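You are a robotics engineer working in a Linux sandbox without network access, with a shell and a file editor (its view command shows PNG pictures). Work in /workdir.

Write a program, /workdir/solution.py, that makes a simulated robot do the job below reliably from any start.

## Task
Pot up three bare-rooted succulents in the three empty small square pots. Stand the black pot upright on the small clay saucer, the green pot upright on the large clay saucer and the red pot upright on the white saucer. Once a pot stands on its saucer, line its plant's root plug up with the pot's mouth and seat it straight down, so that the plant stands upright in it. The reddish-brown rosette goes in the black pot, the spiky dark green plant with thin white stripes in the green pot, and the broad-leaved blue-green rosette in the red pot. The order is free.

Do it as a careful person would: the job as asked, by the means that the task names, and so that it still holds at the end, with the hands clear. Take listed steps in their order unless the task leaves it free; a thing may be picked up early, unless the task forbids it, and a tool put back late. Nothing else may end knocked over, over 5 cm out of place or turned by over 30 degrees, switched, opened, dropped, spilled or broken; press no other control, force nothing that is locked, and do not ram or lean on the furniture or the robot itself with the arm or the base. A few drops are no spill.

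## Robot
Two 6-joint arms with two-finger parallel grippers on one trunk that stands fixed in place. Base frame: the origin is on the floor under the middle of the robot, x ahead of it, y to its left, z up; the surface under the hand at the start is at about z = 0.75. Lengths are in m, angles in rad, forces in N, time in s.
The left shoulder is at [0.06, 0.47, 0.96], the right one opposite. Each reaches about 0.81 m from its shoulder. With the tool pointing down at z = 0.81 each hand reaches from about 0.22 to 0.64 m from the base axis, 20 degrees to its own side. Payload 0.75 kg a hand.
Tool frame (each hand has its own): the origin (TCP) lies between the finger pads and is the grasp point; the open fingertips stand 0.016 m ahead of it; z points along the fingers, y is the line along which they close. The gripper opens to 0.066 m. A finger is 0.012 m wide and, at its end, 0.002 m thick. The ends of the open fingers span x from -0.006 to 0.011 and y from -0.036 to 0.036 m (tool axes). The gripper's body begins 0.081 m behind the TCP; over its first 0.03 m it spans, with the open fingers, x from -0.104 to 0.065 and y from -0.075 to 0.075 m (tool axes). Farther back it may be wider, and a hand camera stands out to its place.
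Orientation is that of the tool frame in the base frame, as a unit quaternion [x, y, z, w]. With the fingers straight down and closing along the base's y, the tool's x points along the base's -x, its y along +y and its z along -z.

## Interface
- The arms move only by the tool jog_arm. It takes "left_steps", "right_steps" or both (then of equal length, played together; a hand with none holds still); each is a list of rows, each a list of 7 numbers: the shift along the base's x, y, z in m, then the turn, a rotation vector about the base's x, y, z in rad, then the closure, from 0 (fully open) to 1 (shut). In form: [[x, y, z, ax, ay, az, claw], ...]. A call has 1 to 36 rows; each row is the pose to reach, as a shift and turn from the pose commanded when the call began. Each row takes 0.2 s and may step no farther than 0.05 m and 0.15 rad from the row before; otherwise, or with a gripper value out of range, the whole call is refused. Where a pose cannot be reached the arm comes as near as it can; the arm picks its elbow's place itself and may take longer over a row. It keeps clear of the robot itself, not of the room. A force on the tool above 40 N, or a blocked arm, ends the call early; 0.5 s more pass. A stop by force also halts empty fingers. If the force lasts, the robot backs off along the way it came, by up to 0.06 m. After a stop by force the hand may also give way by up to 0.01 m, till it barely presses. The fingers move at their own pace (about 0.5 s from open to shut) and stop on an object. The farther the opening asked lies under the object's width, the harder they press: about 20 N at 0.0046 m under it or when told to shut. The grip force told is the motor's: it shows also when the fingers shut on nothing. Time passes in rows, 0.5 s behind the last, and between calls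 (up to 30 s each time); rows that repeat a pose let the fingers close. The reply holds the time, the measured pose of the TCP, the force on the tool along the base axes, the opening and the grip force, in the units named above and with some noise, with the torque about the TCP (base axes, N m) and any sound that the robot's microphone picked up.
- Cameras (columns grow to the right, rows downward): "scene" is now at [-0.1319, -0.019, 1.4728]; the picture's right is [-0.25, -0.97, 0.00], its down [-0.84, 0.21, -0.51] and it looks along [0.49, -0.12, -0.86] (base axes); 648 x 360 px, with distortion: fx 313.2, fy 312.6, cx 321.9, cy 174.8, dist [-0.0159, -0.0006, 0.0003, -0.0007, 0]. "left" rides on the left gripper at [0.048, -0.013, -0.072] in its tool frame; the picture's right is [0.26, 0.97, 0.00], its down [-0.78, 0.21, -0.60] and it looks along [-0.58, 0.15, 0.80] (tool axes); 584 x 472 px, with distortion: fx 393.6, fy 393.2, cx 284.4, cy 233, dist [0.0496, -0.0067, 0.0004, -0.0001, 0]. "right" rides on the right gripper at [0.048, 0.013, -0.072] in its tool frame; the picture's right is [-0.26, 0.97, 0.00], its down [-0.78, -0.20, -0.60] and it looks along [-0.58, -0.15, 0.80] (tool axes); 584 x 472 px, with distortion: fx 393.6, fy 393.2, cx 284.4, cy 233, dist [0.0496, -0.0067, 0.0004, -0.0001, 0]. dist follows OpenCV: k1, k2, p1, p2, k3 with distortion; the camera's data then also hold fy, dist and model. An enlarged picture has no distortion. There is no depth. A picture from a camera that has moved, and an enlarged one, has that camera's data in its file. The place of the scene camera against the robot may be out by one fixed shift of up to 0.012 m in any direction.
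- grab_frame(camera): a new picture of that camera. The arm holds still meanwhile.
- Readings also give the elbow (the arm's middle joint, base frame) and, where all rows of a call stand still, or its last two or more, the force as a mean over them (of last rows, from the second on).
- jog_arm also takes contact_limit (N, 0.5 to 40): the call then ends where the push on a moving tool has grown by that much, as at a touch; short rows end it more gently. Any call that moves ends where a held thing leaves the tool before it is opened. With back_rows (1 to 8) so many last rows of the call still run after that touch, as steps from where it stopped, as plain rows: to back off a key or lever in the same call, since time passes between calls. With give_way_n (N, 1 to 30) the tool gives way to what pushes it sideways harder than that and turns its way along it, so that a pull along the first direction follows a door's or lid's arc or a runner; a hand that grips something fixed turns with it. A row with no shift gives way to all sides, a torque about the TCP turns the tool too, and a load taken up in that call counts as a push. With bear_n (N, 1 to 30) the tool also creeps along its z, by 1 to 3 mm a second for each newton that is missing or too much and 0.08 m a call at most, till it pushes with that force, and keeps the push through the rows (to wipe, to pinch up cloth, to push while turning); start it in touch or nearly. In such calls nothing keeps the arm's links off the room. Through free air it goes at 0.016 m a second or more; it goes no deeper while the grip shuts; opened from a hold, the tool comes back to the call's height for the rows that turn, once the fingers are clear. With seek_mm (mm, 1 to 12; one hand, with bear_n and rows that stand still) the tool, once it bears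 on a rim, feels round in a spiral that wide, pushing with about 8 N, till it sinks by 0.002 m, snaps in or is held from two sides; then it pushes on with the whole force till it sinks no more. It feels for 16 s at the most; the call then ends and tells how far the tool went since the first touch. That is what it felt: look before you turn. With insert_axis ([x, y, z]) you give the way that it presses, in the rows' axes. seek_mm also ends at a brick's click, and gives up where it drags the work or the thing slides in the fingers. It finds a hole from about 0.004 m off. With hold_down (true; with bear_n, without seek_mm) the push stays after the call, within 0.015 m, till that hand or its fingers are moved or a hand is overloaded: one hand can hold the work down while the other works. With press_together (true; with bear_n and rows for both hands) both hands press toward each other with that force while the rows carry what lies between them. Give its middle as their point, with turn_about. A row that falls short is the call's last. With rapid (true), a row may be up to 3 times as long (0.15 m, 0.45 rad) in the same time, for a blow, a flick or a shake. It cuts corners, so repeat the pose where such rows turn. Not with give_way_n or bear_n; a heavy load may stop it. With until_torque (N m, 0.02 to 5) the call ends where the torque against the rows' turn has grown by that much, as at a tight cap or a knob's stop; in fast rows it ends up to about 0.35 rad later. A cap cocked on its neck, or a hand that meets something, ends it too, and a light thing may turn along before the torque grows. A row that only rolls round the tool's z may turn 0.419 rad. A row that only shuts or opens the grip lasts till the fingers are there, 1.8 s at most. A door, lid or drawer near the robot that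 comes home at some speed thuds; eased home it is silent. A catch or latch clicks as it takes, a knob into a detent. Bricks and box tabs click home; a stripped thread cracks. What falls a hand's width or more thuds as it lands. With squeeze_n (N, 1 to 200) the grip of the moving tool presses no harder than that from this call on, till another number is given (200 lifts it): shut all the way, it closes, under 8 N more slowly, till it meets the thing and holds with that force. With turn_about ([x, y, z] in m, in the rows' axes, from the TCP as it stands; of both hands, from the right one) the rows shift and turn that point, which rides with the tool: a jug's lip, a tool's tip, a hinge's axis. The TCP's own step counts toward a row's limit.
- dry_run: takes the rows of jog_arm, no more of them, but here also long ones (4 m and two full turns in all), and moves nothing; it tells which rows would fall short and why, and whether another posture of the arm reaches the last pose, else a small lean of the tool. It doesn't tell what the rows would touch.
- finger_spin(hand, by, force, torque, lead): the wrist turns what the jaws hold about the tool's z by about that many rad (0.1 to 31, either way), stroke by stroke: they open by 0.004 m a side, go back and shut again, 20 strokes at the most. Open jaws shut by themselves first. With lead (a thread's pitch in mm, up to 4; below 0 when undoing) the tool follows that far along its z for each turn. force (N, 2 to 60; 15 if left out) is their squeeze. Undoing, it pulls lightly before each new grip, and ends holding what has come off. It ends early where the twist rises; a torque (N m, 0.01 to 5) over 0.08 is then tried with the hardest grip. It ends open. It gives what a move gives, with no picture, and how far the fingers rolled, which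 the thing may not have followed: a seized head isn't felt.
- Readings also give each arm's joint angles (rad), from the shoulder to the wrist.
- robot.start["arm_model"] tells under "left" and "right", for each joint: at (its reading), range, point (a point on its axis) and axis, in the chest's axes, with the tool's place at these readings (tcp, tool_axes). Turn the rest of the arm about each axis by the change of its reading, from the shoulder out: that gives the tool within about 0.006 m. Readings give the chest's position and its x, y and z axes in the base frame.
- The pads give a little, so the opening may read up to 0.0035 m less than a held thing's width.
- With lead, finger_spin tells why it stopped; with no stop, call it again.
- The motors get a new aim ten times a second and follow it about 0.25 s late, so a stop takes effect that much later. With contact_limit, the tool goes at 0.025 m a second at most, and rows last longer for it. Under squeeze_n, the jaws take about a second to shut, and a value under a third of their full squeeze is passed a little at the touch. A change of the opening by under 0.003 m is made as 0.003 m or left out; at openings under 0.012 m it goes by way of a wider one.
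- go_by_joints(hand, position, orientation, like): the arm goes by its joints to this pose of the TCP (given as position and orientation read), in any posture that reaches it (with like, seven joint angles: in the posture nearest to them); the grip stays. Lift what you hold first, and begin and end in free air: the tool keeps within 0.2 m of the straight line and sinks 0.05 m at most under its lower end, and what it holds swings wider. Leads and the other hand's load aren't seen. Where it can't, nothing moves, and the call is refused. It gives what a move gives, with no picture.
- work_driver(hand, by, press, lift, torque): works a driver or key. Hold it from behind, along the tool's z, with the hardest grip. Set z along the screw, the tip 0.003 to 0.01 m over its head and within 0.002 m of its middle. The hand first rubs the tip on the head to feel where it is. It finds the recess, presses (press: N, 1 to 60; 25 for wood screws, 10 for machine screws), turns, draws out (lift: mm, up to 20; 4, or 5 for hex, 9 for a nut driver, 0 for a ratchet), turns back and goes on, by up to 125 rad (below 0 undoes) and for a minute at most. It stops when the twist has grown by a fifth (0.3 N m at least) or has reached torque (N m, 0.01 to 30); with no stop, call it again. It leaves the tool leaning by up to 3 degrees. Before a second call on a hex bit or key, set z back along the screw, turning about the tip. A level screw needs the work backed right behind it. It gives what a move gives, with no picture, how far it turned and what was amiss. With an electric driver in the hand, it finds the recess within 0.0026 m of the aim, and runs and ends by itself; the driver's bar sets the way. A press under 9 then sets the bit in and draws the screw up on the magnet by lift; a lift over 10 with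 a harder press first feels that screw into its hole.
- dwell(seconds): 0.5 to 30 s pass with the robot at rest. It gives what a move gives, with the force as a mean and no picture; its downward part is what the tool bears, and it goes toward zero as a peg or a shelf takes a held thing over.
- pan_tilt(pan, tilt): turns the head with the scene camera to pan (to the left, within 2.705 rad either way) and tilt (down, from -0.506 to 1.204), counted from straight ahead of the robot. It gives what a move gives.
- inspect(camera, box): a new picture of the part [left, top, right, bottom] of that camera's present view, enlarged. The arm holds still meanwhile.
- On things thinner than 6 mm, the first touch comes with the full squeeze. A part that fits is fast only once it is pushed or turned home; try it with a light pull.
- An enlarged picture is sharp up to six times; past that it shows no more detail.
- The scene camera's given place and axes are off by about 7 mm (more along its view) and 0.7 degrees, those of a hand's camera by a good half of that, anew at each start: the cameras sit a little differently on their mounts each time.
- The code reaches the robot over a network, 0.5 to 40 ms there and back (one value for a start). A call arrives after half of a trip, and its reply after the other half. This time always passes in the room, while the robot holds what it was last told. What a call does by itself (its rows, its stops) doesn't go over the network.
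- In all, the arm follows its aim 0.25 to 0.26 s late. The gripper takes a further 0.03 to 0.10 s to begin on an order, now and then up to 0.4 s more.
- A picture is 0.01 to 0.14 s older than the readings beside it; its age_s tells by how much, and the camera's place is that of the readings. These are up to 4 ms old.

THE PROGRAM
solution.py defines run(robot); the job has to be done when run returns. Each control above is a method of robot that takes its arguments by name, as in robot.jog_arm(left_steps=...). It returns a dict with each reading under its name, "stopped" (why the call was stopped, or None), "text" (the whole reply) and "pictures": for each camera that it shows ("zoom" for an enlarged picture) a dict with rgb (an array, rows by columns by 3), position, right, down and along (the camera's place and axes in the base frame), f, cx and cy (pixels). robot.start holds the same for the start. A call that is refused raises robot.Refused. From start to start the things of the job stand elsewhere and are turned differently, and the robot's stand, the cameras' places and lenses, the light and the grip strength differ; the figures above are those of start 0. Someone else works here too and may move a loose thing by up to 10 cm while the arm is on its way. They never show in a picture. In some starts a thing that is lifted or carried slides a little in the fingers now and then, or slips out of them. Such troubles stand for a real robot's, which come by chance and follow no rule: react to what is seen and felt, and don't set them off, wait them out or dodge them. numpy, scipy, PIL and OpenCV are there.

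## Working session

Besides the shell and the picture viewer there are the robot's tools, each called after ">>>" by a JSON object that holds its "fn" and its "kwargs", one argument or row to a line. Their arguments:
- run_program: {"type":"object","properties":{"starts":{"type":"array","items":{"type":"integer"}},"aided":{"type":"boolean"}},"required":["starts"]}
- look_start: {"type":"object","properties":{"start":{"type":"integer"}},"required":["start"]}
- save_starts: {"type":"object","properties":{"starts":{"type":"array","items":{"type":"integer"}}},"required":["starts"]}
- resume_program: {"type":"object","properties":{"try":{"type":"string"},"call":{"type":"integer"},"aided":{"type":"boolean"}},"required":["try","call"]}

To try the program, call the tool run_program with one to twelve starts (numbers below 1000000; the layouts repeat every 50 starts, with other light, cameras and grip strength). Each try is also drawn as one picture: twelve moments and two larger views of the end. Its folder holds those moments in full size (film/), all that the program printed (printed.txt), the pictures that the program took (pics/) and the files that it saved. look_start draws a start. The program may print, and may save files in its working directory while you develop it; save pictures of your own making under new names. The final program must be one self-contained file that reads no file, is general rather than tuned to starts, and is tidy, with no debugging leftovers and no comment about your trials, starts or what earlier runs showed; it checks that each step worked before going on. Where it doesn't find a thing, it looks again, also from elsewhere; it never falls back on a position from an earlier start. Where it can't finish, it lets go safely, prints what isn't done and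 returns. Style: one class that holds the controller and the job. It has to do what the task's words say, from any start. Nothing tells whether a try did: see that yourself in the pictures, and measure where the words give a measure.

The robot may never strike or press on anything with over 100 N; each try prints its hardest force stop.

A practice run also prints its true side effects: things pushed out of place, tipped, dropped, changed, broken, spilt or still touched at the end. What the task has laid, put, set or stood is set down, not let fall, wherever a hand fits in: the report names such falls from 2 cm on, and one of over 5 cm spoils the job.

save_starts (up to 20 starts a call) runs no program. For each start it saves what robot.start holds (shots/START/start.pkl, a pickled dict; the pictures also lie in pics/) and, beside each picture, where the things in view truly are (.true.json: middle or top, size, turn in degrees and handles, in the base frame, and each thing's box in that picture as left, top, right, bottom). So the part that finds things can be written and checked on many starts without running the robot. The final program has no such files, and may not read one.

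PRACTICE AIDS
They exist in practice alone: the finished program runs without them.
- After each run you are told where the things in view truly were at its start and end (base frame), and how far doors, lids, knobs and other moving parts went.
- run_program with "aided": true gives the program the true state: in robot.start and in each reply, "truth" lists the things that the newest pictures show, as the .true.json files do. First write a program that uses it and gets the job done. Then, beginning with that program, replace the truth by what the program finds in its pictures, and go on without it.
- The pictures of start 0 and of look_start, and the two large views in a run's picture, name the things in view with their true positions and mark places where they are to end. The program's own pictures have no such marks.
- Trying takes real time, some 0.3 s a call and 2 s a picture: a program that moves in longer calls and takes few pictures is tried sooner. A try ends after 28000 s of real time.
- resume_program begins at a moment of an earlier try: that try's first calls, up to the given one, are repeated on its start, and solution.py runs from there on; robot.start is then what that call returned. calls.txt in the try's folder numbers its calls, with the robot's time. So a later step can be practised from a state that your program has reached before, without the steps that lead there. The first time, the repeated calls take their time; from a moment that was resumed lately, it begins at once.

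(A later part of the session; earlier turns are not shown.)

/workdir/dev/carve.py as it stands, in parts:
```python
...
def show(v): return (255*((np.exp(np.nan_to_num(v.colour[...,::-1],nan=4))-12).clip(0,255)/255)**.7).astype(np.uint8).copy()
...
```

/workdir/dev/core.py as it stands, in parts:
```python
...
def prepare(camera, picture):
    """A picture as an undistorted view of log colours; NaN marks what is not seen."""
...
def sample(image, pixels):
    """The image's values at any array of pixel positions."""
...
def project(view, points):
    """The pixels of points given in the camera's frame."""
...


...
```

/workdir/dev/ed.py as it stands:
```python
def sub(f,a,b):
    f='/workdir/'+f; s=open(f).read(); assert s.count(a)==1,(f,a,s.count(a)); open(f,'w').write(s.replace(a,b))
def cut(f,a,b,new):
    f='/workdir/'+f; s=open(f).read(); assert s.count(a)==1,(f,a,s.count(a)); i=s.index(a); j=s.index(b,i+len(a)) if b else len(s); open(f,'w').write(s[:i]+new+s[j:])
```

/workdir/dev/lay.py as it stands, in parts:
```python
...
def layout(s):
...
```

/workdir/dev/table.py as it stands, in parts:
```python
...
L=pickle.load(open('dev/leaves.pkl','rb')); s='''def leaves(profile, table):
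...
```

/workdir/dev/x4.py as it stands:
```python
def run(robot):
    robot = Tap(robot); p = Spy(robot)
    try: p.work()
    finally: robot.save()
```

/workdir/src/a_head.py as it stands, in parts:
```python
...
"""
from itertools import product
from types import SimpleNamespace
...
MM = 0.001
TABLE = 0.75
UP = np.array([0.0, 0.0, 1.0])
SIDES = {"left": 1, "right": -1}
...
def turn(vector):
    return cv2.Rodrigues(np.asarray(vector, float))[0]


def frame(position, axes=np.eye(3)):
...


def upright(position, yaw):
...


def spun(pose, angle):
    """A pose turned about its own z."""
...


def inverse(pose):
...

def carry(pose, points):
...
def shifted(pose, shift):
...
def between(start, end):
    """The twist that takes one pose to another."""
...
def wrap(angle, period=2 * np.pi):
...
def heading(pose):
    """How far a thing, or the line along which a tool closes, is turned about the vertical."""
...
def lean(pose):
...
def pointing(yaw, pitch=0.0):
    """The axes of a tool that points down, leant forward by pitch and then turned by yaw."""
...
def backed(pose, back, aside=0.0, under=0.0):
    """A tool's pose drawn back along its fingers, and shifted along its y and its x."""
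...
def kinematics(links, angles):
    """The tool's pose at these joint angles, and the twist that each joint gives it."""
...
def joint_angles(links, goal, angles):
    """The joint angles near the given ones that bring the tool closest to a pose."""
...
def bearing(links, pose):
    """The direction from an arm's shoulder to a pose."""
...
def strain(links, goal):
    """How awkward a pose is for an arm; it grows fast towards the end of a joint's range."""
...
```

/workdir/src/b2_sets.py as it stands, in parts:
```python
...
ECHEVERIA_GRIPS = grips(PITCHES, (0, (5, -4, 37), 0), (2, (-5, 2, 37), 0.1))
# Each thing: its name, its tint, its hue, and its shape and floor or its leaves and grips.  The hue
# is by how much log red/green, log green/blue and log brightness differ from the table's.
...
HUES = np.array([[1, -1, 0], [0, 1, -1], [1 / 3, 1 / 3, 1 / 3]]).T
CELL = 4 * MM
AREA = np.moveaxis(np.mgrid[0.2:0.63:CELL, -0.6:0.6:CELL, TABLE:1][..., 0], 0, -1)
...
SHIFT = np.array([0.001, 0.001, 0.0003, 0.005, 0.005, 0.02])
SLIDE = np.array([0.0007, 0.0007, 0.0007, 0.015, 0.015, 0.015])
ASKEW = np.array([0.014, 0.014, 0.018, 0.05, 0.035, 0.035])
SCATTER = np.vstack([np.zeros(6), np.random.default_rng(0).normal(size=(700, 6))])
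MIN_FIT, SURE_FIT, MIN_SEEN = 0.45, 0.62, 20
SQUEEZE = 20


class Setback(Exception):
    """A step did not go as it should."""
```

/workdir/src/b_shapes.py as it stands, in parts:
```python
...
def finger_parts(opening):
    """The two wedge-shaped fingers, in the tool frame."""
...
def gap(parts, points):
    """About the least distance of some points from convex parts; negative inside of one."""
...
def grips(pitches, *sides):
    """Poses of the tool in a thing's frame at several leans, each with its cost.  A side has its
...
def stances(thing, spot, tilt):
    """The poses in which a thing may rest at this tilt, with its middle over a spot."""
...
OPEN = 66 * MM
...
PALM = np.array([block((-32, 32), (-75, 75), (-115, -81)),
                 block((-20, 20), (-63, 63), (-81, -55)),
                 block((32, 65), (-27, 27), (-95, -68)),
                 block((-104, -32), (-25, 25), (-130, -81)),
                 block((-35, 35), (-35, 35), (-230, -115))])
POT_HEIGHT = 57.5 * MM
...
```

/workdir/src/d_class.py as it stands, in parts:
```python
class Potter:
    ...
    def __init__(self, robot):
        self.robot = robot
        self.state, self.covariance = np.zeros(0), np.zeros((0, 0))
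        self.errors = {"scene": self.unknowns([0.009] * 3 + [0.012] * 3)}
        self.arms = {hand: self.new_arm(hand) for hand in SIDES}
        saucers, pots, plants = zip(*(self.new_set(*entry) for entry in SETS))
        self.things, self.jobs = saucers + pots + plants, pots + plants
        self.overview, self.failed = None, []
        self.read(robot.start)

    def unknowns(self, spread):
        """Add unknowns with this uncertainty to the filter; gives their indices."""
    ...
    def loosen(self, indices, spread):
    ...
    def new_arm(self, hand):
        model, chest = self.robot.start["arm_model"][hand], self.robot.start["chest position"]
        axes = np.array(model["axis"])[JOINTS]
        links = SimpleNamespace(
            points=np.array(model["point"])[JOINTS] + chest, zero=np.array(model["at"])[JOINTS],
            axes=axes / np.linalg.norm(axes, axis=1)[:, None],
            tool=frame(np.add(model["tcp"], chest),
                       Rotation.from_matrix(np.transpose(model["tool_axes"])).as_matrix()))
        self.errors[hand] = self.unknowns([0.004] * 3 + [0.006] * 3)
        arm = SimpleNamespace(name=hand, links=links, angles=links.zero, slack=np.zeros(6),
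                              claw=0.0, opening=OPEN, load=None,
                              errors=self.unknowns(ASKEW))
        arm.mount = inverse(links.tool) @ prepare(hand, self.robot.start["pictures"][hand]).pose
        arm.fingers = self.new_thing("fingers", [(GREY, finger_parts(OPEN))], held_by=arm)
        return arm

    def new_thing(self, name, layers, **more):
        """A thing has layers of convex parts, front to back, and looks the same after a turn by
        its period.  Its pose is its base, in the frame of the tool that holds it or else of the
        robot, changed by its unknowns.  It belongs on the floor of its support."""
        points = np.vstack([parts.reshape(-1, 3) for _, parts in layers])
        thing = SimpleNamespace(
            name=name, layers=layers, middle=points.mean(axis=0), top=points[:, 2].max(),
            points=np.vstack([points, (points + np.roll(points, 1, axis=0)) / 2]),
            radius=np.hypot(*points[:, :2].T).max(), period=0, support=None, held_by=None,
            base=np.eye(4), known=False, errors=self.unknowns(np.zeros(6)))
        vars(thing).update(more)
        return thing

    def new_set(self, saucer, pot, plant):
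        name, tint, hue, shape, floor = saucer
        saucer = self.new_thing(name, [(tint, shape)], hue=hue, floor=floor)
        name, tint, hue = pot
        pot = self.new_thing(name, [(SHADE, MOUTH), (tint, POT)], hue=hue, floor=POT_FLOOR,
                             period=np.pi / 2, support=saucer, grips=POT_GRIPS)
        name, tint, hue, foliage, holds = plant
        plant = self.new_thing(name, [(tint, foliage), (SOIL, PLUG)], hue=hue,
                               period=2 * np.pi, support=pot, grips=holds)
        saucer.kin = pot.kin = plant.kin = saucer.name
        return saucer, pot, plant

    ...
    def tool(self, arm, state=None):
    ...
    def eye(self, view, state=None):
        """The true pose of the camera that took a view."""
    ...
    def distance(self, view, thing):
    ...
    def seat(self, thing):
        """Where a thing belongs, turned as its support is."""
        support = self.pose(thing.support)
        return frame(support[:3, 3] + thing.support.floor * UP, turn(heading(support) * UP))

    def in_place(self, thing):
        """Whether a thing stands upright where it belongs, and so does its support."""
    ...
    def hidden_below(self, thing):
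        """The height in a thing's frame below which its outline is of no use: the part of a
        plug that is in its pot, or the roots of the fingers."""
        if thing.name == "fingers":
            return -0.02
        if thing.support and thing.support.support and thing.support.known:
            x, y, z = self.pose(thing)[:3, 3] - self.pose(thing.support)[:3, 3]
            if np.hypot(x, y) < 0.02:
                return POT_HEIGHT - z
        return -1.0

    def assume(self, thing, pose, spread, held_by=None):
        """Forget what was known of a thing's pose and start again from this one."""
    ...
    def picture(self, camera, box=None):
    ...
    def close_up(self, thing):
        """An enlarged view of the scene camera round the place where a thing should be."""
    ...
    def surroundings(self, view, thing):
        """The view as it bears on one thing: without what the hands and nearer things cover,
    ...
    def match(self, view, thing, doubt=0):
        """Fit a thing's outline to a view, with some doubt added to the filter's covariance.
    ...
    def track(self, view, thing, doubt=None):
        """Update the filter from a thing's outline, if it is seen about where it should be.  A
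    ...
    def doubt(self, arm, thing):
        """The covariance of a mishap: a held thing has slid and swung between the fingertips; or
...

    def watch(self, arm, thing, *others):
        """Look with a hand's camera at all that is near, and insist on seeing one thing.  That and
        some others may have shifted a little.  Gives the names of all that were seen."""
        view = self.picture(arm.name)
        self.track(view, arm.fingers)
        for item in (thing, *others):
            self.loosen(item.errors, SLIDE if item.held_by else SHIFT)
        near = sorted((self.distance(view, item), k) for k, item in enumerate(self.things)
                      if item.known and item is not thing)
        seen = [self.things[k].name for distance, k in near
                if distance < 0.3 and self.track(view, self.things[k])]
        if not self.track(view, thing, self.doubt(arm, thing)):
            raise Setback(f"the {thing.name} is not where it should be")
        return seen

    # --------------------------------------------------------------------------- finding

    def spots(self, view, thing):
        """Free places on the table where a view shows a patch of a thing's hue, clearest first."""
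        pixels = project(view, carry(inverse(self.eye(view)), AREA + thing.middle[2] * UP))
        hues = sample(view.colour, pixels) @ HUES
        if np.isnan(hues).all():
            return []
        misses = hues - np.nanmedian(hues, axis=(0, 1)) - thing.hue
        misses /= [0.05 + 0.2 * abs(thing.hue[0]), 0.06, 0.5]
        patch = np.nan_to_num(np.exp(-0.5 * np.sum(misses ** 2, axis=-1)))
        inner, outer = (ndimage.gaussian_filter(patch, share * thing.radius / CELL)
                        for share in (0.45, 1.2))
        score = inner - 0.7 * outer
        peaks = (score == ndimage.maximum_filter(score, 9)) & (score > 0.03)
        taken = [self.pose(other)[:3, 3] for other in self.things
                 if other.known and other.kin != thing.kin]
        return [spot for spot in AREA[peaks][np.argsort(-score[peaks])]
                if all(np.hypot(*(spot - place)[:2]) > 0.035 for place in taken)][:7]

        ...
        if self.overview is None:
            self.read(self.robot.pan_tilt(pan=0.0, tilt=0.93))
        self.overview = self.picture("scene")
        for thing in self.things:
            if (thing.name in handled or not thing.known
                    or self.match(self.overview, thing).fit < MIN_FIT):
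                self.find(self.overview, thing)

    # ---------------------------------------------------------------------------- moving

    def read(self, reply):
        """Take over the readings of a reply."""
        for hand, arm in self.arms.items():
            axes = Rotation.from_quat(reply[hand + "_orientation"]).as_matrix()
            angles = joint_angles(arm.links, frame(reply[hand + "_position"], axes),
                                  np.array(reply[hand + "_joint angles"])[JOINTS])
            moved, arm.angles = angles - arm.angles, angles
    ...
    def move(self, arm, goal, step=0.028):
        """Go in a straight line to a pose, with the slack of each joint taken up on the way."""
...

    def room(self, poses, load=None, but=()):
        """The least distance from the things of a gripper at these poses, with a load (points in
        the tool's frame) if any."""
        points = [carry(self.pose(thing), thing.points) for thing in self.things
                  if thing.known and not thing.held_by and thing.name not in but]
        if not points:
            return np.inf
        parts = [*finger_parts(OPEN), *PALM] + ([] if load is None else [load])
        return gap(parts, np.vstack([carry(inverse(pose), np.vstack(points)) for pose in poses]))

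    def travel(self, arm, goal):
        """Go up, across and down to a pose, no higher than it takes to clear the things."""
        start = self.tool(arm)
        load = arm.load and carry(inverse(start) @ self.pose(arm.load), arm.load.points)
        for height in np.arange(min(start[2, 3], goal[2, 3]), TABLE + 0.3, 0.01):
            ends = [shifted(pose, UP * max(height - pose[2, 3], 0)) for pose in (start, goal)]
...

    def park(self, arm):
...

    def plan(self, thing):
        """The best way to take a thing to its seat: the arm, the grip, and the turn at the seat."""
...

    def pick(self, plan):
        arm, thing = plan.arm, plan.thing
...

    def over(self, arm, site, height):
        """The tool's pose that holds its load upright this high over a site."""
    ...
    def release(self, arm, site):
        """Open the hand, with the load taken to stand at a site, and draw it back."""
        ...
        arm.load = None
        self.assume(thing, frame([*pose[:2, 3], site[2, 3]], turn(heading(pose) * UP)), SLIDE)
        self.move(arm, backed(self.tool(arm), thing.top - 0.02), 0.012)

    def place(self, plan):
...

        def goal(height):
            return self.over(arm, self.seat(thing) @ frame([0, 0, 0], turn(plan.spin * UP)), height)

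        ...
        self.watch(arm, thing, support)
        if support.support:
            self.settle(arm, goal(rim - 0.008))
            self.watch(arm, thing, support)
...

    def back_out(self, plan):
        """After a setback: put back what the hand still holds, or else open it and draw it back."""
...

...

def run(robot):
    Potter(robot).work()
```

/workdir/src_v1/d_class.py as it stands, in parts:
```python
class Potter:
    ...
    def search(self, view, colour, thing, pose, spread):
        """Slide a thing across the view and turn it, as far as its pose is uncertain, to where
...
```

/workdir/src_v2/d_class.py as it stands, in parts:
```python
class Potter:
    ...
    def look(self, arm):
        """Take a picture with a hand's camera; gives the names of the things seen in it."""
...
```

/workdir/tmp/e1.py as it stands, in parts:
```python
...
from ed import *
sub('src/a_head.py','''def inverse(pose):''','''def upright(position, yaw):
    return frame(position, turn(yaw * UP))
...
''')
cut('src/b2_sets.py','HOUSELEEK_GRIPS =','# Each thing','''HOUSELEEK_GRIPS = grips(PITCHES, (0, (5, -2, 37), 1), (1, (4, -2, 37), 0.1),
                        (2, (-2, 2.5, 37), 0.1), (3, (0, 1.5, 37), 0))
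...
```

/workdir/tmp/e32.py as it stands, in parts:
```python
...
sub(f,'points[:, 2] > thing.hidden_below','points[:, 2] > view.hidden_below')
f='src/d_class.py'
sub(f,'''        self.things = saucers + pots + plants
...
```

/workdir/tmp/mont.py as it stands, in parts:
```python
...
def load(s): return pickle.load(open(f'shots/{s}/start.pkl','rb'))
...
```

```bash
cd /workdir && cat > tmp/e2.py <<'EOF'
import sys; sys.path.insert(0,'dev')
from ed import *
D='src/d_class.py'
sub('src/a_head.py','from itertools import product','from contextlib import suppress\nfrom itertools import product')
sub(D,"base=np.eye(4), known=False, errors=self.unknowns(np.zeros(6)))","base=np.eye(4), known=False, leafy=False, errors=self.unknowns(np.zeros(6)))")
sub(D,"""hue=hue,
                               period=2 * np.pi""","""hue=hue, leafy=True,
                               period=2 * np.pi""")
sub(D,"""claw=0.0, opening=OPEN, load=None,
                              errors=self.unknowns(ASKEW))""","""claw=0.0, opening=OPEN, load=None, errors=self.unknowns(ASKEW))""")
sub(D,"return frame(support[:3, 3] + thing.support.floor * UP, turn(heading(support) * UP))","return upright(support[:3, 3] + thing.support.floor * UP, heading(support))")
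sub(D,"if thing.support and thing.support.support and thing.support.known:","if thing.leafy and thing.support.known:")
sub(D,"""            if np.hypot(x, y) < 0.02:
                return POT_HEIGHT - z""","""            if np.hypot(x, y) < 0.02 and lean(self.pose(thing)) < LYING:
                return POT_HEIGHT - z""")
cut(D,'    def spots(self','    # ---------------------------------------------------------------------------- moving','''    def hues(self, view, height):
        """A map of the work area at some height: how the hue there differs from the table's."""
        pixels = project(view, carry(inverse(self.eye(view)), AREA + height * UP))
        hues = sample(view.colour, pixels) @ HUES
        return hues - np.nanmedian(hues, axis=(0, 1))

    def spots(self, view, thing, height):
        """Free places where a view shows a patch of a thing's hue, clearest first."""
        misses = self.hues(view, height) - thing.hue
        misses /= [0.05 + 0.2 * abs(thing.hue[0]), 0.06, 0.5]
        patch = np.nan_to_num(np.exp(-0.5 * np.sum(misses ** 2, axis=-1)))
        inner, outer = (ndimage.gaussian_filter(patch, share * thing.radius / CELL)
                        for share in (0.45, 1.2))
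        score = inner - 0.7 * outer
        peaks = (score == ndimage.maximum_filter(score, 9)) & (score > 0.03)
        taken = [self.pose(other)[:3, 3] for other in self.things
                 if other.known and other.kin != thing.kin]
        return [spot for spot in AREA[peaks][np.argsort(-score[peaks])]
                if all(np.hypot(*(spot - place)[:2]) > 0.035 for place in taken)][:7]

    def ground(self, thing, spot):
        """The point on which a thing rests at a spot: on the floor of a support, or the table."""
        while thing.support:
            thing = thing.support
            foot = self.pose(thing)[:3, 3]
            if thing.known and np.hypot(*(spot - foot)[:2]) < 0.6 * thing.radius:
                return np.r_[spot[:2], foot[2] + thing.floor]
        return spot

    def guesses(self, view, thing):
        """Where a thing may be, likeliest first: where it was, then upright and then lying
        wherever a view shows its hue.  Gives a view of the place, a pose and its uncertainty."""
        def detail():
            return self.close_up(thing) if view.camera == "scene" else view

        if thing.known:
            pose, near = self.pose(thing), detail()
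            yield near, pose, STEADY
            if thing.support:
                yield near, pose, TOTTERING
        wide = 0.006 + thing.radius / 5
        for tilt in (0, FALLEN) if thing.support else (0,):
            height = carry(stances(thing, np.zeros(3), tilt)[0], thing.middle)[2]
            for spot in self.spots(view, thing, height):
                poses = stances(thing, self.ground(thing, spot), tilt)
                spread = np.r_[wide, wide, 0.0003, 0.002, 0.002, 0.2 * bool(thing.period)]
                spread[2:] += tilt * np.array([0.002, 0.1, 0.1, 0])
                self.assume(thing, poses[0], spread)
                near = detail()
                for pose in self.likeliest(near, thing, poses, spread):
                    yield near, pose, spread

    def likeliest(self, view, thing, poses, spread):
        """The few poses at which a thing's outline roughly fits a view best."""
        scene, to_camera = self.surroundings(view, thing), inverse(self.eye(view))
        root = np.kron(np.eye(2), to_camera[:3, :3]) * spread
        scores = [search(scene, thing, to_camera @ pose, root @ root.T, [1])[1] for pose in poses]
        return [poses[k] for k in np.argsort(scores)[::-1][:2 + len(poses) // 40]]

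    def find(self, view, thing):
        """Settle on the first guess at a thing's pose that is sure, or else on the best."""
        best, least = None, MIN_FIT
        for near, pose, spread in self.guesses(view, thing):
            self.assume(thing, pose, spread)
            result = self.match(near, thing)
            within = self.pose(thing, result.state)[0, 3] < AREA[..., 0].max()
            if within and result.seen >= MIN_SEEN and result.fit > least:
                best, least = (near, pose, spread), result.fit + 0.05
                if result.fit > (SURE_LEAFY_FIT if thing.leafy else SURE_FIT):
                    break
        if best:
            self.assume(thing, *best[1:])
        thing.known = bool(best) and self.track(best[0], thing)

    def look_round(self):
        """Look with the hands' cameras for what the scene camera does not show."""
        for arm in self.arms.values():
            for y in np.multiply(SIDES[arm.name], LOOKOUTS):
                if not all(thing.known for thing in self.things):
                    self.travel(arm, frame([0.3, y, 0.98], pointing(0, -0.25)))
                    view, _ = self.look(arm)
                    for thing in self.things:
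                        if not thing.known:
                            self.find(view, thing)
            self.park(arm)

    def survey(self):
        """Take the arms out of the way and bring all things up to date.  Those just handled, and
        those that the overview does not show where they were, get a closer look."""
        for arm in self.arms.values():
            self.park(arm)
        if self.overview is None:
            self.read(self.robot.pan_tilt(pan=0.0, tilt=0.93))
        self.overview = self.picture("scene")
        for thing in self.things:
            if (thing.name in self.handled or not thing.known
                    or self.match(self.overview, thing).fit < MIN_FIT):
                self.find(self.overview, thing)
        self.handled = ()
        self.look_round()

''')
cut(D,'    def watch(self','    # --------------------------------------------------------------------------- finding','''    def look(self, arm, but=None):
        """Track all that is near with a hand's camera; gives the view and the names of the seen."""
        view = self.picture(arm.name)
        self.track(view, arm.fingers)
        near = sorted((self.distance(view, item), k) for k, item in enumerate(self.things)
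                      if item.known and item is not but)
        return view, [self.things[k].name for distance, k in near
                      if distance < 0.3 and self.track(view, self.things[k])]

    def watch(self, arm, thing, *others):
        """Look with a hand's camera and insist on seeing one thing.  That and some others may have
        shifted a little.  Gives the names of all else that was seen."""
        for item in (thing, *others):
            self.loosen(item.errors, SLIDE if item.held_by else SHIFT)
        view, seen = self.look(arm, but=thing)
        if not self.track(view, thing, self.doubt(arm, thing)):
            raise Setback(f"the {thing.name} is not where it should be")
        return seen

''')
sub(D,"self.overview, self.failed = None, []","self.overview, self.handled, self.failed = None, (), []")
sub('src/b2_sets.py',"MIN_FIT, SURE_FIT, MIN_SEEN = 0.45, 0.62, 20","""STEADY = np.array([0.002, 0.002, 0.001, 0.02, 0.02, 0.05])
TOTTERING = np.array([0.006, 0.006, 0.006, 0.15, 0.15, 0.2])
MIN_FIT, SURE_LEAFY_FIT, SURE_FIT, MIN_SEEN = 0.45, 0.6, 0.7, 20
LYING, FALLEN = 0.8, 1.45
LOOKOUTS = (0.36, 0.12)""")
sub('src/b2_sets.py',"# Each thing: its name","RIGHTING_GRIPS = grips((0.7, 0.85, 1.05), *[(side, (0, 0, 30), 0) for side in range(4)])\n# Each thing: its name")
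cut(D,'    def room(self','    def travel(self','''    def room(self, poses, load=None, but=()):
        """The least distance from the table and the things of a gripper at these poses, with a
        load (points in the tool's frame) if any."""
        parts = [*finger_parts(OPEN), *PALM] + ([] if load is None else [load])
        height = min(carry(pose, np.vstack(parts))[:, 2].min() for pose in poses) - TABLE
        points = [carry(inverse(pose) @ self.pose(thing), thing.points) for thing in self.things
                  if thing.known and not thing.held_by and thing.name not in but for pose in poses]
        return min(height, gap(parts, np.vstack(points))) if points else height

''')
cut(D,'    def plan(self','    def pick(self','''    def clearings(self, thing):
        """Some places on the way to a thing's seat, round which the table is bare."""
        bare = np.all(np.abs(self.hues(self.overview, 0)) < [0.09, 0.07, 0.5], axis=-1)
        width = ndimage.distance_transform_edt(np.pad(bare, 1))[1:-1, 1:-1] * CELL
        places = AREA[::8, ::8][width[::8, ::8] > 0.045]
        midway = [0.36, (self.pose(thing)[1, 3] + self.seat(thing)[1, 3]) / 2, TABLE]
        return [frame(place) for place in sorted(places, key=lambda p: np.linalg.norm(p - midway))][:8]

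    def plans(self, thing, sites, seating):
        """The ways to stand a thing on one of some sites: its seat, or else places on the table.
        Each has an arm, a grip, the turn that the thing gets at the site, and a cost."""
        origin = self.pose(thing)
        holds = RIGHTING_GRIPS if lean(origin) > LYING else thing.grips
        for arm, (number, (grip, cost)) in product(self.arms.values(), enumerate(holds)):
            key, pick = (thing.name, arm.name, number), origin @ grip
            cost += 0.3 * self.failed.count(key)
            cost += self.effort(arm, pick, backed(pick, 0.11, under=0.03), [thing.name])
            for site in sites if cost < np.inf else ():
                spin = bearing(arm.links, site) - heading(site @ grip)
                if seating and thing.leafy:
                    spin -= wrap(spin, thing.support.period)
                place = spun(site, spin) @ grip
                more = self.effort(arm, place, shifted(place, 0.07 * UP),
                                   [thing.name] + [thing.support.name] * seating)
                yield SimpleNamespace(
                    cost=cost + more + DETOUR * (not seating), arm=arm, thing=thing, grip=grip,
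                    key=key, origin=origin, site=spun(site, spin), spin=spin, seating=seating)

    def effort(self, arm, pose, approach, but):
        """How awkward and how cramped it is for an arm to come to a pose."""
        cost = strain(arm.links, pose) + strain(arm.links, approach)
        if cost == np.inf:
            return cost
        room = self.room([backed(pose, back) for back in (0, 0.03, 0.06)], but=but)
        return cost + 3 * np.exp(-room / 0.006) if room > -2 * MM else np.inf

    def choose(self):
        """The best next move, if there is one.  A thing that has fallen over, or that is hard to
        take straight to its seat, is first stood on a bare place."""
        ready = [thing for thing in self.jobs
                 if thing.known and self.in_place(thing.support) and not self.in_place(thing)]
        plans = [plan for thing in ready if lean(self.pose(thing)) < LYING
                 for plan in self.plans(thing, [self.seat(thing)], True)]
        if all(plan.cost > DETOUR for plan in plans):
            plans += [plan for thing in ready
                      for plan in self.plans(thing, self.clearings(thing), False)]
        return min((plan for plan in plans if plan.cost < np.inf), key=lambda plan: plan.cost,
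                   default=None)

''')
sub('src/b2_sets.py',"SQUEEZE = 20","SQUEEZE = 20\nDETOUR = 3")
sub(D,"self.assume(thing, frame([*pose[:2, 3], site[2, 3]], turn(heading(pose) * UP)), SLIDE)","self.assume(thing, upright([*pose[:2, 3], site[2, 3]], heading(pose)), STEADY)")
sub(D,"return self.over(arm, self.seat(thing) @ frame([0, 0, 0], turn(plan.spin * UP)), height)","return self.over(arm, spun(self.seat(thing), plan.spin), height)")
sub(D,"        if support.support:\n            self.settle","        if thing.leafy:\n            self.settle")
cut(D,'    def back_out(self','def run(robot)','''    def put_down(self, arm, site):
        """Set a hand's load down on the table."""
        self.travel(arm, self.over(arm, site, 0.02))
        with suppress(Setback):
            self.track(self.close_up(arm.load), arm.load)
            self.watch(arm, arm.load)
        with suppress(Setback):
            self.move(arm, self.over(arm, site, 0.006), 0.008)
            self.move(arm, self.over(arm, site, -MM), 0.008)
        self.release(arm, site)

    def back_out(self, plan):
        """After a setback: put back what the hand still holds, or else open it and draw it back."""
        arm = plan.arm
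        if arm.load and arm.opening > 0.036:
            self.put_down(arm, plan.origin)
        elif arm.load:
            self.release(arm, plan.origin)
        else:
            self.grip(arm, 0.0)
            self.move(arm, backed(self.tool(arm), 0.07))
        self.loosen(arm.errors, 0.2 * ASKEW)

    def work(self):
        """Make one move after another, each from a fresh look at how things stand."""
        plan = None
        for moves_left in reversed(range(MOVES)):
            try:
                if plan:
                    self.failed.append(plan.key)
                    self.back_out(plan)
                    plan = None
                self.survey()
                plan = self.choose() if moves_left > 2 else None
                if plan is None:
                    break
                self.handled = (plan.thing.name, plan.thing.support.name)
                self.pick(plan)
                if plan.seating:
                    self.place(plan)
                else:
                    self.put_down(plan.arm, plan.site)
                plan = None
            except (Setback, self.robot.Refused) as setback:
                print(f"Setback: {setback}")
        for thing in self.jobs:
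            if not self.in_place(thing):
                print(f"Not done: the {thing.name} does not stand in the {thing.support.name}")


''')
sub('src/b2_sets.py',"DETOUR = 3","DETOUR = 3\nMOVES = 22")
EOF
python3 tmp/e2.py && python3 dev/mk.py dev/x4.py && cat > tmp/t11.py <<'EOF'
import sys; sys.path[:0]=['dev']
from lay import *
from multiprocessing import Pool
def one(s):
    p=layout(s)
    if not p: return '%d incomplete'%s
    out=[]; p.overview=prepare('scene',p.robot.start['pictures']['scene']); t0=time.time()
    for _ in range(10):
        pl=p.choose()
        if pl is None: break
        t=pl.thing; pick=p.pose(t)@pl.grip; place=pl.site@pl.grip
        room=p.room([pick,backed(pick,.03),backed(pick,.06),place],but=(t.name,t.support.name))
        el=min(wrap(joint_angles(pl.arm.links,q,pl.arm.links.zero))[2] for q in (pick,place,shifted(place,.07*UP)))
        if pl.cost>1.3: out.append('%s %.1f %s s%.0f p%.2f room %.0f el %.2f'%(t.name[:5],pl.cost,pl.arm.name[0],heading(pl.grip)/np.pi*2%4,np.pi-lean(pl.grip),room*1e3,el)+('' if pl.seating else ' STAGE %s'%np.round(pl.site[:2,3]*1e3)))
        p.assume(t,pl.site,np.zeros(6))
    if not all(map(p.in_place,p.jobs)): out.append('STUCK')
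    return '%d '%s+' | '.join(out)
if __name__=='__main__':
    for r in Pool(2).imap(one,range(30)):
        if len(r)>4: print(r)
EOF
export OMP_NUM_THREADS=1; time python3 tmp/t11.py
```

```text
1 spiky 1.6 l s1 p0.60 room 30 el 0.91
8 spiky 1.5 r s1 p0.60 room 30 el 1.01
12 green 3.5 r s0 p0.05 room 35 el 1.09 STAGE [ 456. -408.] | green 3.1 r s0 p0.05 room 40 el 1.86 STAGE [ 456. -408.] | green 3.1 r s0 p0.05 room 40 el 1.86 STAGE [ 456. -408.] | green 3.1 r s0 p0.05 room 40 el 1.86 STAGE [ 456. -408.] | green 3.1 r s0 p0.05 room 40 el 1.86 STAGE [ 456. -408.] | green 3.1 r s0 p0.05 room 40 el 1.86 STAGE [ 456. -408.] | STUCK
18 incomplete
19 green 1.3 r s1 p0.60 room 37 el 0.95
29 incomplete
real	6m1.607s
user	11m21.763s
sys	0m1.873s
```

```bash
cd /workdir && export OMP_NUM_THREADS=1 && cat > tmp/t25.py <<'EOF'
import sys; sys.path[:0]=['dev']
from lay import *
import cProfile,pstats
p=layout(12); p.overview=prepare('scene',p.robot.start['pictures']['scene'])
for t in p.things: print(t.name,np.round(p.pose(t)[:3,3]*1e3),np.round(np.degrees(heading(p.pose(t)))))
t=p.things[4]
for pl in sorted(p.plans(t,[p.seat(t)],True),key=lambda q:q.cost)[:4]: print(pl.cost,pl.key)
for arm in p.arms.values():
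    print(arm.name,'pick',[round(strain(arm.links,p.pose(t)@g),1) for g,c in t.grips])
    print(arm.name,'place',[round(strain(arm.links,spun(p.seat(t),bearing(arm.links,p.seat(t))-heading(p.seat(t)@g))@g),1) for g,c in t.grips[::4]])
cProfile.run('p.choose()','/tmp/prof'); pstats.Stats('/tmp/prof').sort_stats('cumtime').print_stats(12)
EOF
python3 tmp/t25.py | cut -c1-170
```

```text
white saucer [ 532. -149.  750.] 179.0
large clay saucer [551.  40. 750.] 173.0
small clay saucer [489. 199. 750.] 176.0
red pot [ 359. -289.  750.] -72.0
green pot [374. -18. 750.] 115.0
black pot [383. 156. 750.] 179.0
blue-green rosette [ 362. -136.  750.] 174.0
spiky plant [370.  81. 750.] 4.0
reddish rosette [450. 417. 750.] -174.0
inf ('green pot', 'left', 2)
inf ('green pot', 'left', 6)
inf ('green pot', 'right', 0)
inf ('green pot', 'right', 3)
left pick [inf, inf, np.float64(0.7), np.float64(1.2), inf, inf, np.float64(0.1), np.float64(0.9), inf, inf, np.float64(0.2), np.float64(0.9), inf, inf, np.float64(0.6), 
left place [inf, inf, np.float64(0.4), np.float64(0.3)]
right pick [np.float64(0.2), np.float64(0.5), np.float64(0.4), np.float64(0.2), np.float64(0.1), inf, np.float64(1.2), np.float64(0.1), np.float64(0.1), inf, inf, np.floa
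right place [inf, inf, inf, inf]
Fri Dec 25 10:01:50 2026    /tmp/prof

         1356000 function calls (1355994 primitive calls) in 11.260 seconds

   Ordered by: cumulative time
   List reduced from 124 to 12 due to restriction <12>

   ncalls  tottime  percall  cumtime  percall filename:lineno(function)
        1    0.000    0.000   11.260   11.260 {built-in method builtins.exec}
        1    0.000    0.000   11.260   11.260 <string>:1(<module>)
        1    0.000    0.000   11.260   11.260 /workdir/dev/core.py:958(choose)
       34    0.008    0.000   11.256    0.331 /workdir/dev/core.py:930(plans)
      127    0.007    0.000   11.225    0.088 /workdir/dev/core.py:950(effort)
      254    0.017    0.000    9.832    0.039 /workdir/dev/core.py:135(strain)
      254    0.416    0.002    9.306    0.037 /workdir/dev/core.py:105(joint_angles)
     4400    1.360    0.000    5.629    0.001 /workdir/dev/core.py:93(kinematics)
     4400    1.087    0.000    3.092    0.001 /workdir/dev/core.py:64(between)
    27800    0.099    0.000    2.240    0.000 /workdir/dev/core.py:29(turn)
    27800    2.117    0.000    2.117    0.000 {Rodrigues}
       57    0.017    0.000    1.382    0.024 /workdir/dev/core.py:889(room)
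```

```bash
cd /workdir && top -bn1 | head -12; python3 - <<'EOF'
import sys; sys.path[:0]=['dev']
from lay import *
import timeit
p=layout(12); L=p.arms['left'].links
A=kinematics(L,L.zero)[0]; B=kinematics(L,L.zero+.1)[0]
for n,f in (('kin',lambda:kinematics(L,L.zero)),('between',lambda:between(A,B)),('turn',lambda:turn([0,.1,.2])),('frame',lambda:frame([0,0,0])),('cross',lambda:np.cross(A[:3,:3],B[:3,:3]))): print(n,timeit.timeit(f,number=2000)/2000*1e6)
EOF
```

```text
top - 10:02:15 up  5:48,  0 users,  load average: 1.01, 1.41, 1.34
Tasks: 78 total, 1 running, 77 sleep, 0 d-sleep, 0 stopped, 0 zombie
%Cpu(s):  0.0 us,  0.0 sy,  0.0 ni, 97.6 id,  2.4 wa,  0.0 hi,  0.0 si,  0.0 st 
MiB Mem :   3984.7 total,   3567.3 free,    334.6 used,    311.6 buff/cache     
MiB Swap:      0.0 total,      0.0 free,      0.0 used.   3650.2 avail Mem 

  PID USER      PR  NI    VIRT    RES    SHR S  %CPU  %MEM     TIME+ COMMAND
    1 root      10 -10   62372  11716   9204 S   0.0   0.3   1:10.97 process_a+
    2 root      20   0       0      0      0 S   0.0   0.0   0:00.02 kthreadd
    3 root      20   0       0      0      0 S   0.0   0.0   0:00.00 pool_work+
    4 root       0 -20       0      0      0 I   0.0   0.0   0:00.00 kworker/R+
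    5 root       0 -20       0      0      0 I   0.0   0.0   0:00.00 kworker/R+
kin 637.6899405004224
between 182.96365199967113
turn 55.22983000082604
frame 8.73152300118818
cross 47.05840150018048
```

```bash
cd /workdir && cat > tmp/e3.py <<'EOF'
import sys; sys.path.insert(0,'dev')
from ed import *
D='src/d_class.py'
sub('src/a_head.py','''    return cv2.Rodrigues(np.asarray(vector, float))[0]''','''    """The matrix of a rotation vector."""
    x, y, z = map(float, vector)
    skew, angle = np.array([[0, -z, y], [z, 0, -x], [-y, x, 0]]), math.hypot(x, y, z) + 1e-12
    return (np.eye(3) + math.sin(angle) / angle * skew
            + 2 * (math.sin(angle / 2) / angle) ** 2 * skew @ skew)''')
sub('src/a_head.py','from contextlib import','import math\nfrom contextlib import')
cut(D,'    def clearings(self','    def plans(self','''    def clearings(self, thing):
        """The bare places on the table from which an arm best reaches a thing's seat."""
        def reach(arm, place):
            pose = frame(place + 0.05 * UP)
            return strain(arm.links, frame(pose[:3, 3], pointing(bearing(arm.links, pose), 0.45)))

        bare = np.all(np.abs(self.hues(self.overview, 0)) < [0.09, 0.07, 0.5], axis=-1)
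        width = ndimage.distance_transform_edt(np.pad(bare, 1))[1:-1, 1:-1] * CELL
        arm = min(self.arms.values(), key=lambda arm: reach(arm, self.seat(thing)[:3, 3]))
        places = sorted(AREA[::6, ::6][width[::6, ::6] > 0.04], key=lambda place: (
            reach(arm, place) + np.linalg.norm(place - self.pose(thing)[:3, 3])))
        return [frame(place) for place in places[:24:2]]

''')
EOF
python3 tmp/e3.py && python3 dev/mk.py dev/x4.py && cat > tmp/t26.py <<'EOF'
import sys; sys.path[:0]=['dev']
from lay import *
run=glob.glob('runs/023_start62')[0]
st,calls=pickle.load(open(run+'/tap.pkl','rb'))
n=[i for i,c in enumerate(calls) if c[0]=='grab_frame' and c[1]['camera']=='scene'][0]
pic=calls[n][2]['pictures']['scene']; pic=dict(pic,rgb=cv2.imdecode(pic['rgb'],1))
p=layout(12); p.overview=prepare('scene',pic)
h=p.hues(p.overview,0); bare=np.all(np.abs(h) < [0.09, 0.07, 0.5], axis=-1)
width = ndimage.distance_transform_edt(np.pad(bare, 1))[1:-1, 1:-1] * CELL
col=sample(p.overview.colour,project(p.overview, carry(inverse(p.eye(p.overview)), AREA)))
im=np.uint8(255*((np.exp(np.nan_to_num(col[...,::-1],nan=3))-12).clip(0,255)/255)**.7)
m=np.uint8(np.dstack([bare*120,(width>.04)*255,bare*120]))
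cv2.imwrite('tmp/o.png',cv2.resize(np.vstack([im[::-1,::-1],m[::-1,::-1]]),None,fx=3,fy=3))
for _ in range(10):
    pl=p.choose()
    if pl is None: break
    t=pl.thing; print('%s %.1f %s'%(t.name,pl.cost,pl.arm.name[0]),pl.seating,np.round(pl.site[:2,3]*1e3)); p.assume(t,pl.site,np.zeros(6))
EOF
time python3 tmp/t26.py
```

```text
black pot 0.2 l True [489. 199.]
reddish rosette 0.2 l True [489. 199.]
red pot 0.4 r True [ 532. -149.]
blue-green rosette 0.4 r True [ 532. -149.]
green pot 3.6 r False [ 344. -384.]
green pot 3.3 r False [ 344. -384.]
green pot 3.3 r False [ 344. -384.]
green pot 3.3 r False [ 344. -384.]
green pot 3.3 r False [ 344. -384.]
green pot 3.3 r False [ 344. -384.]
real	1m15.685s
user	1m15.322s
sys	0m0.468s
```

View /workdir/tmp/o.png

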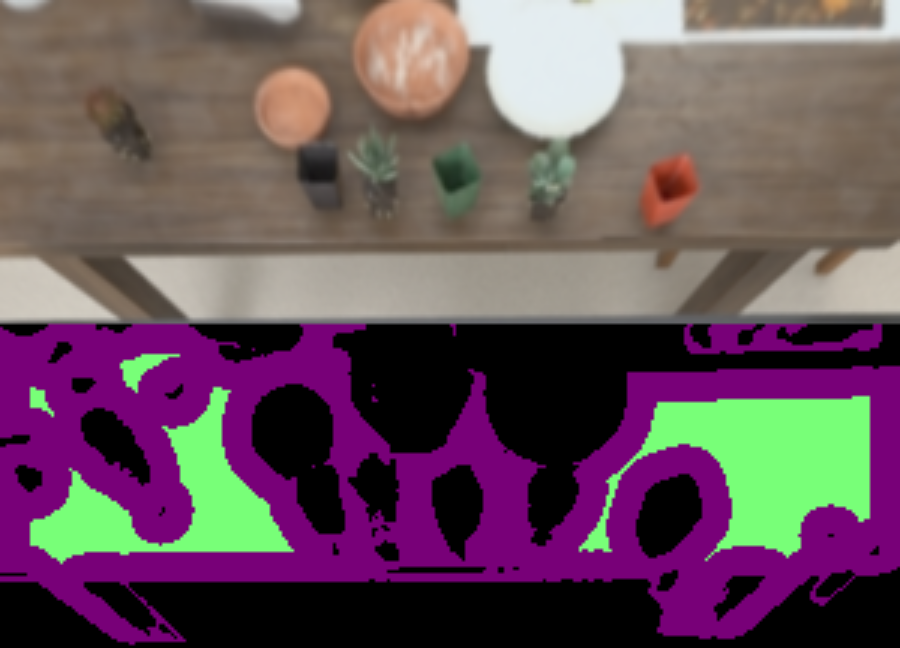

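```bash
cd /workdir && cat > tmp/e4.py <<'EOF'
import sys; sys.path.insert(0,'dev')
from ed import *
D='src/d_class.py'
cut(D,'    def clearings(self','    def pick(self','''    def clearings(self, thing):
        """The bare places on the table, each with the cost of taking a thing by way of it."""
        def reach(arm, place):
            axes = pointing(bearing(arm.links, frame(place)), 0.45)
            return min(strain(arm.links, frame(place + 0.05 * UP, axes)), 2)

        bare = np.all(np.abs(self.hues(self.overview, 0)) < [0.09, 0.07, 0.5], axis=-1)
        width = ndimage.distance_transform_edt(np.pad(bare, 1))[1:-1, 1:-1] * CELL
        seat = self.seat(thing)[:3, 3]
        arm = min(self.arms.values(), key=lambda arm: reach(arm, seat))
        return [(frame(place), DETOUR + reach(arm, place) + 3 * np.linalg.norm(place - seat))
                for place in AREA[::6, ::6][width[::6, ::6] > 0.04]]

    def effort(self, arm, pose, approach, but):
        """How awkward and how cramped it is for an arm to come to a pose."""
        cost = strain(arm.links, pose)
        if cost == np.inf:
            return cost
        room = self.room([backed(pose, back) for back in (0, 0.03, 0.06)], but=but)
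        return cost + strain(arm.links, approach) + 3 * np.exp(-room / 0.006 if room > 0 else np.inf)

    def improve(self, plan, thing, sites, seating):
        """A plan, or a cheaper one that stands a thing on one of some sites: on its seat, or else
        on the table.  A plan has an arm, a grip, and the turn that the thing gets at the site."""
        origin = self.pose(thing)
        holds = RIGHTING_GRIPS if lean(origin) > LYING else thing.grips
        for (number, (grip, cost)), arm in product(enumerate(holds), self.arms.values()):
            key, pick = (thing.name, arm.name, number), origin @ grip
            cost += 0.3 * self.failed.count(key)
            if cost < plan.cost:
                cost += self.effort(arm, pick, backed(pick, 0.11, under=0.03), [thing.name])
            for site, total in sorted(sites, key=lambda entry: entry[1]):
                if total + cost >= plan.cost:
                    break
                spin = bearing(arm.links, site) - heading(site @ grip)
                if seating and thing.leafy:
                    spin -= wrap(spin, thing.support.period)
                place = spun(site, spin) @ grip
                total += cost + self.effort(arm, place, shifted(place, 0.07 * UP),
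                                            [thing.name] + [thing.support.name] * seating)
                if total < plan.cost:
                    plan = SimpleNamespace(cost=total, arm=arm, thing=thing, grip=grip, key=key,
                                           origin=origin, site=site, spin=spin, seating=seating)
        return plan

    def choose(self):
        """The best next move, if there is one.  A thing that has fallen over, or that is hard to
        take straight to its seat, is first stood on a bare place."""
        plan = SimpleNamespace(cost=np.inf)
        ready = [thing for thing in self.jobs
                 if thing.known and self.in_place(thing.support) and not self.in_place(thing)]
        for thing in ready:
            if lean(self.pose(thing)) < LYING:
                plan = self.improve(plan, thing, [(self.seat(thing), 0)], seating=True)
        for thing in ready:
            if plan.cost > DETOUR:
                plan = self.improve(plan, thing, self.clearings(thing), seating=False)
        return plan if plan.cost < np.inf else None

''')
sub(D,"self.put_down(plan.arm, plan.site)","self.put_down(plan.arm, spun(plan.site, plan.spin))")
EOF
python3 tmp/e4.py && python3 dev/mk.py dev/x4.py && sed -i 's/p.assume(t,pl.site,/p.assume(t,spun(pl.site,pl.spin),/; s/place=pl.site@pl.grip/place=spun(pl.site,pl.spin)@pl.grip/' tmp/t26.py tmp/t11.py && time python3 tmp/t26.py && time python3 tmp/t11.py
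```

```text
black pot 0.2 l True [489. 199.]
reddish rosette 0.2 l True [489. 199.]
red pot 0.4 r True [ 532. -149.]
blue-green rosette 0.4 r True [ 532. -149.]
green pot 5.4 l False [536. 312.]
green pot 1.3 l True [551.  40.]
spiky plant 1.1 l True [551.  40.]
1 spiky 1.6 l s1 p0.60 room 30 el 0.91
8 spiky 1.5 r s1 p0.60 room 30 el 1.01
12 green 6.4 r s0 p0.05 room 35 el 1.09 STAGE [ 344. -192.] | green 6.0 r s0 p0.05 room 40 el 1.88 STAGE [ 344. -192.] | green 6.0 r s0 p0.05 room 40 el 1.88 STAGE [ 344. -192.] | green 6.0 r s0 p0.05 room 40 el 1.88 STAGE [ 344. -192.] | green 6.0 r s0 p0.05 room 40 el 1.88 STAGE [ 344. -192.] | green 6.0 r s0 p0.05 room 40 el 1.88 STAGE [ 344. -192.] | STUCK
18 incomplete
19 green 1.3 r s1 p0.60 room 37 el 0.95
29 incomplete
real	0m22.751s
user	0m22.198s
sys	0m0.266s

real	3m11.632s
user	6m10.125s
sys	0m1.933s
```

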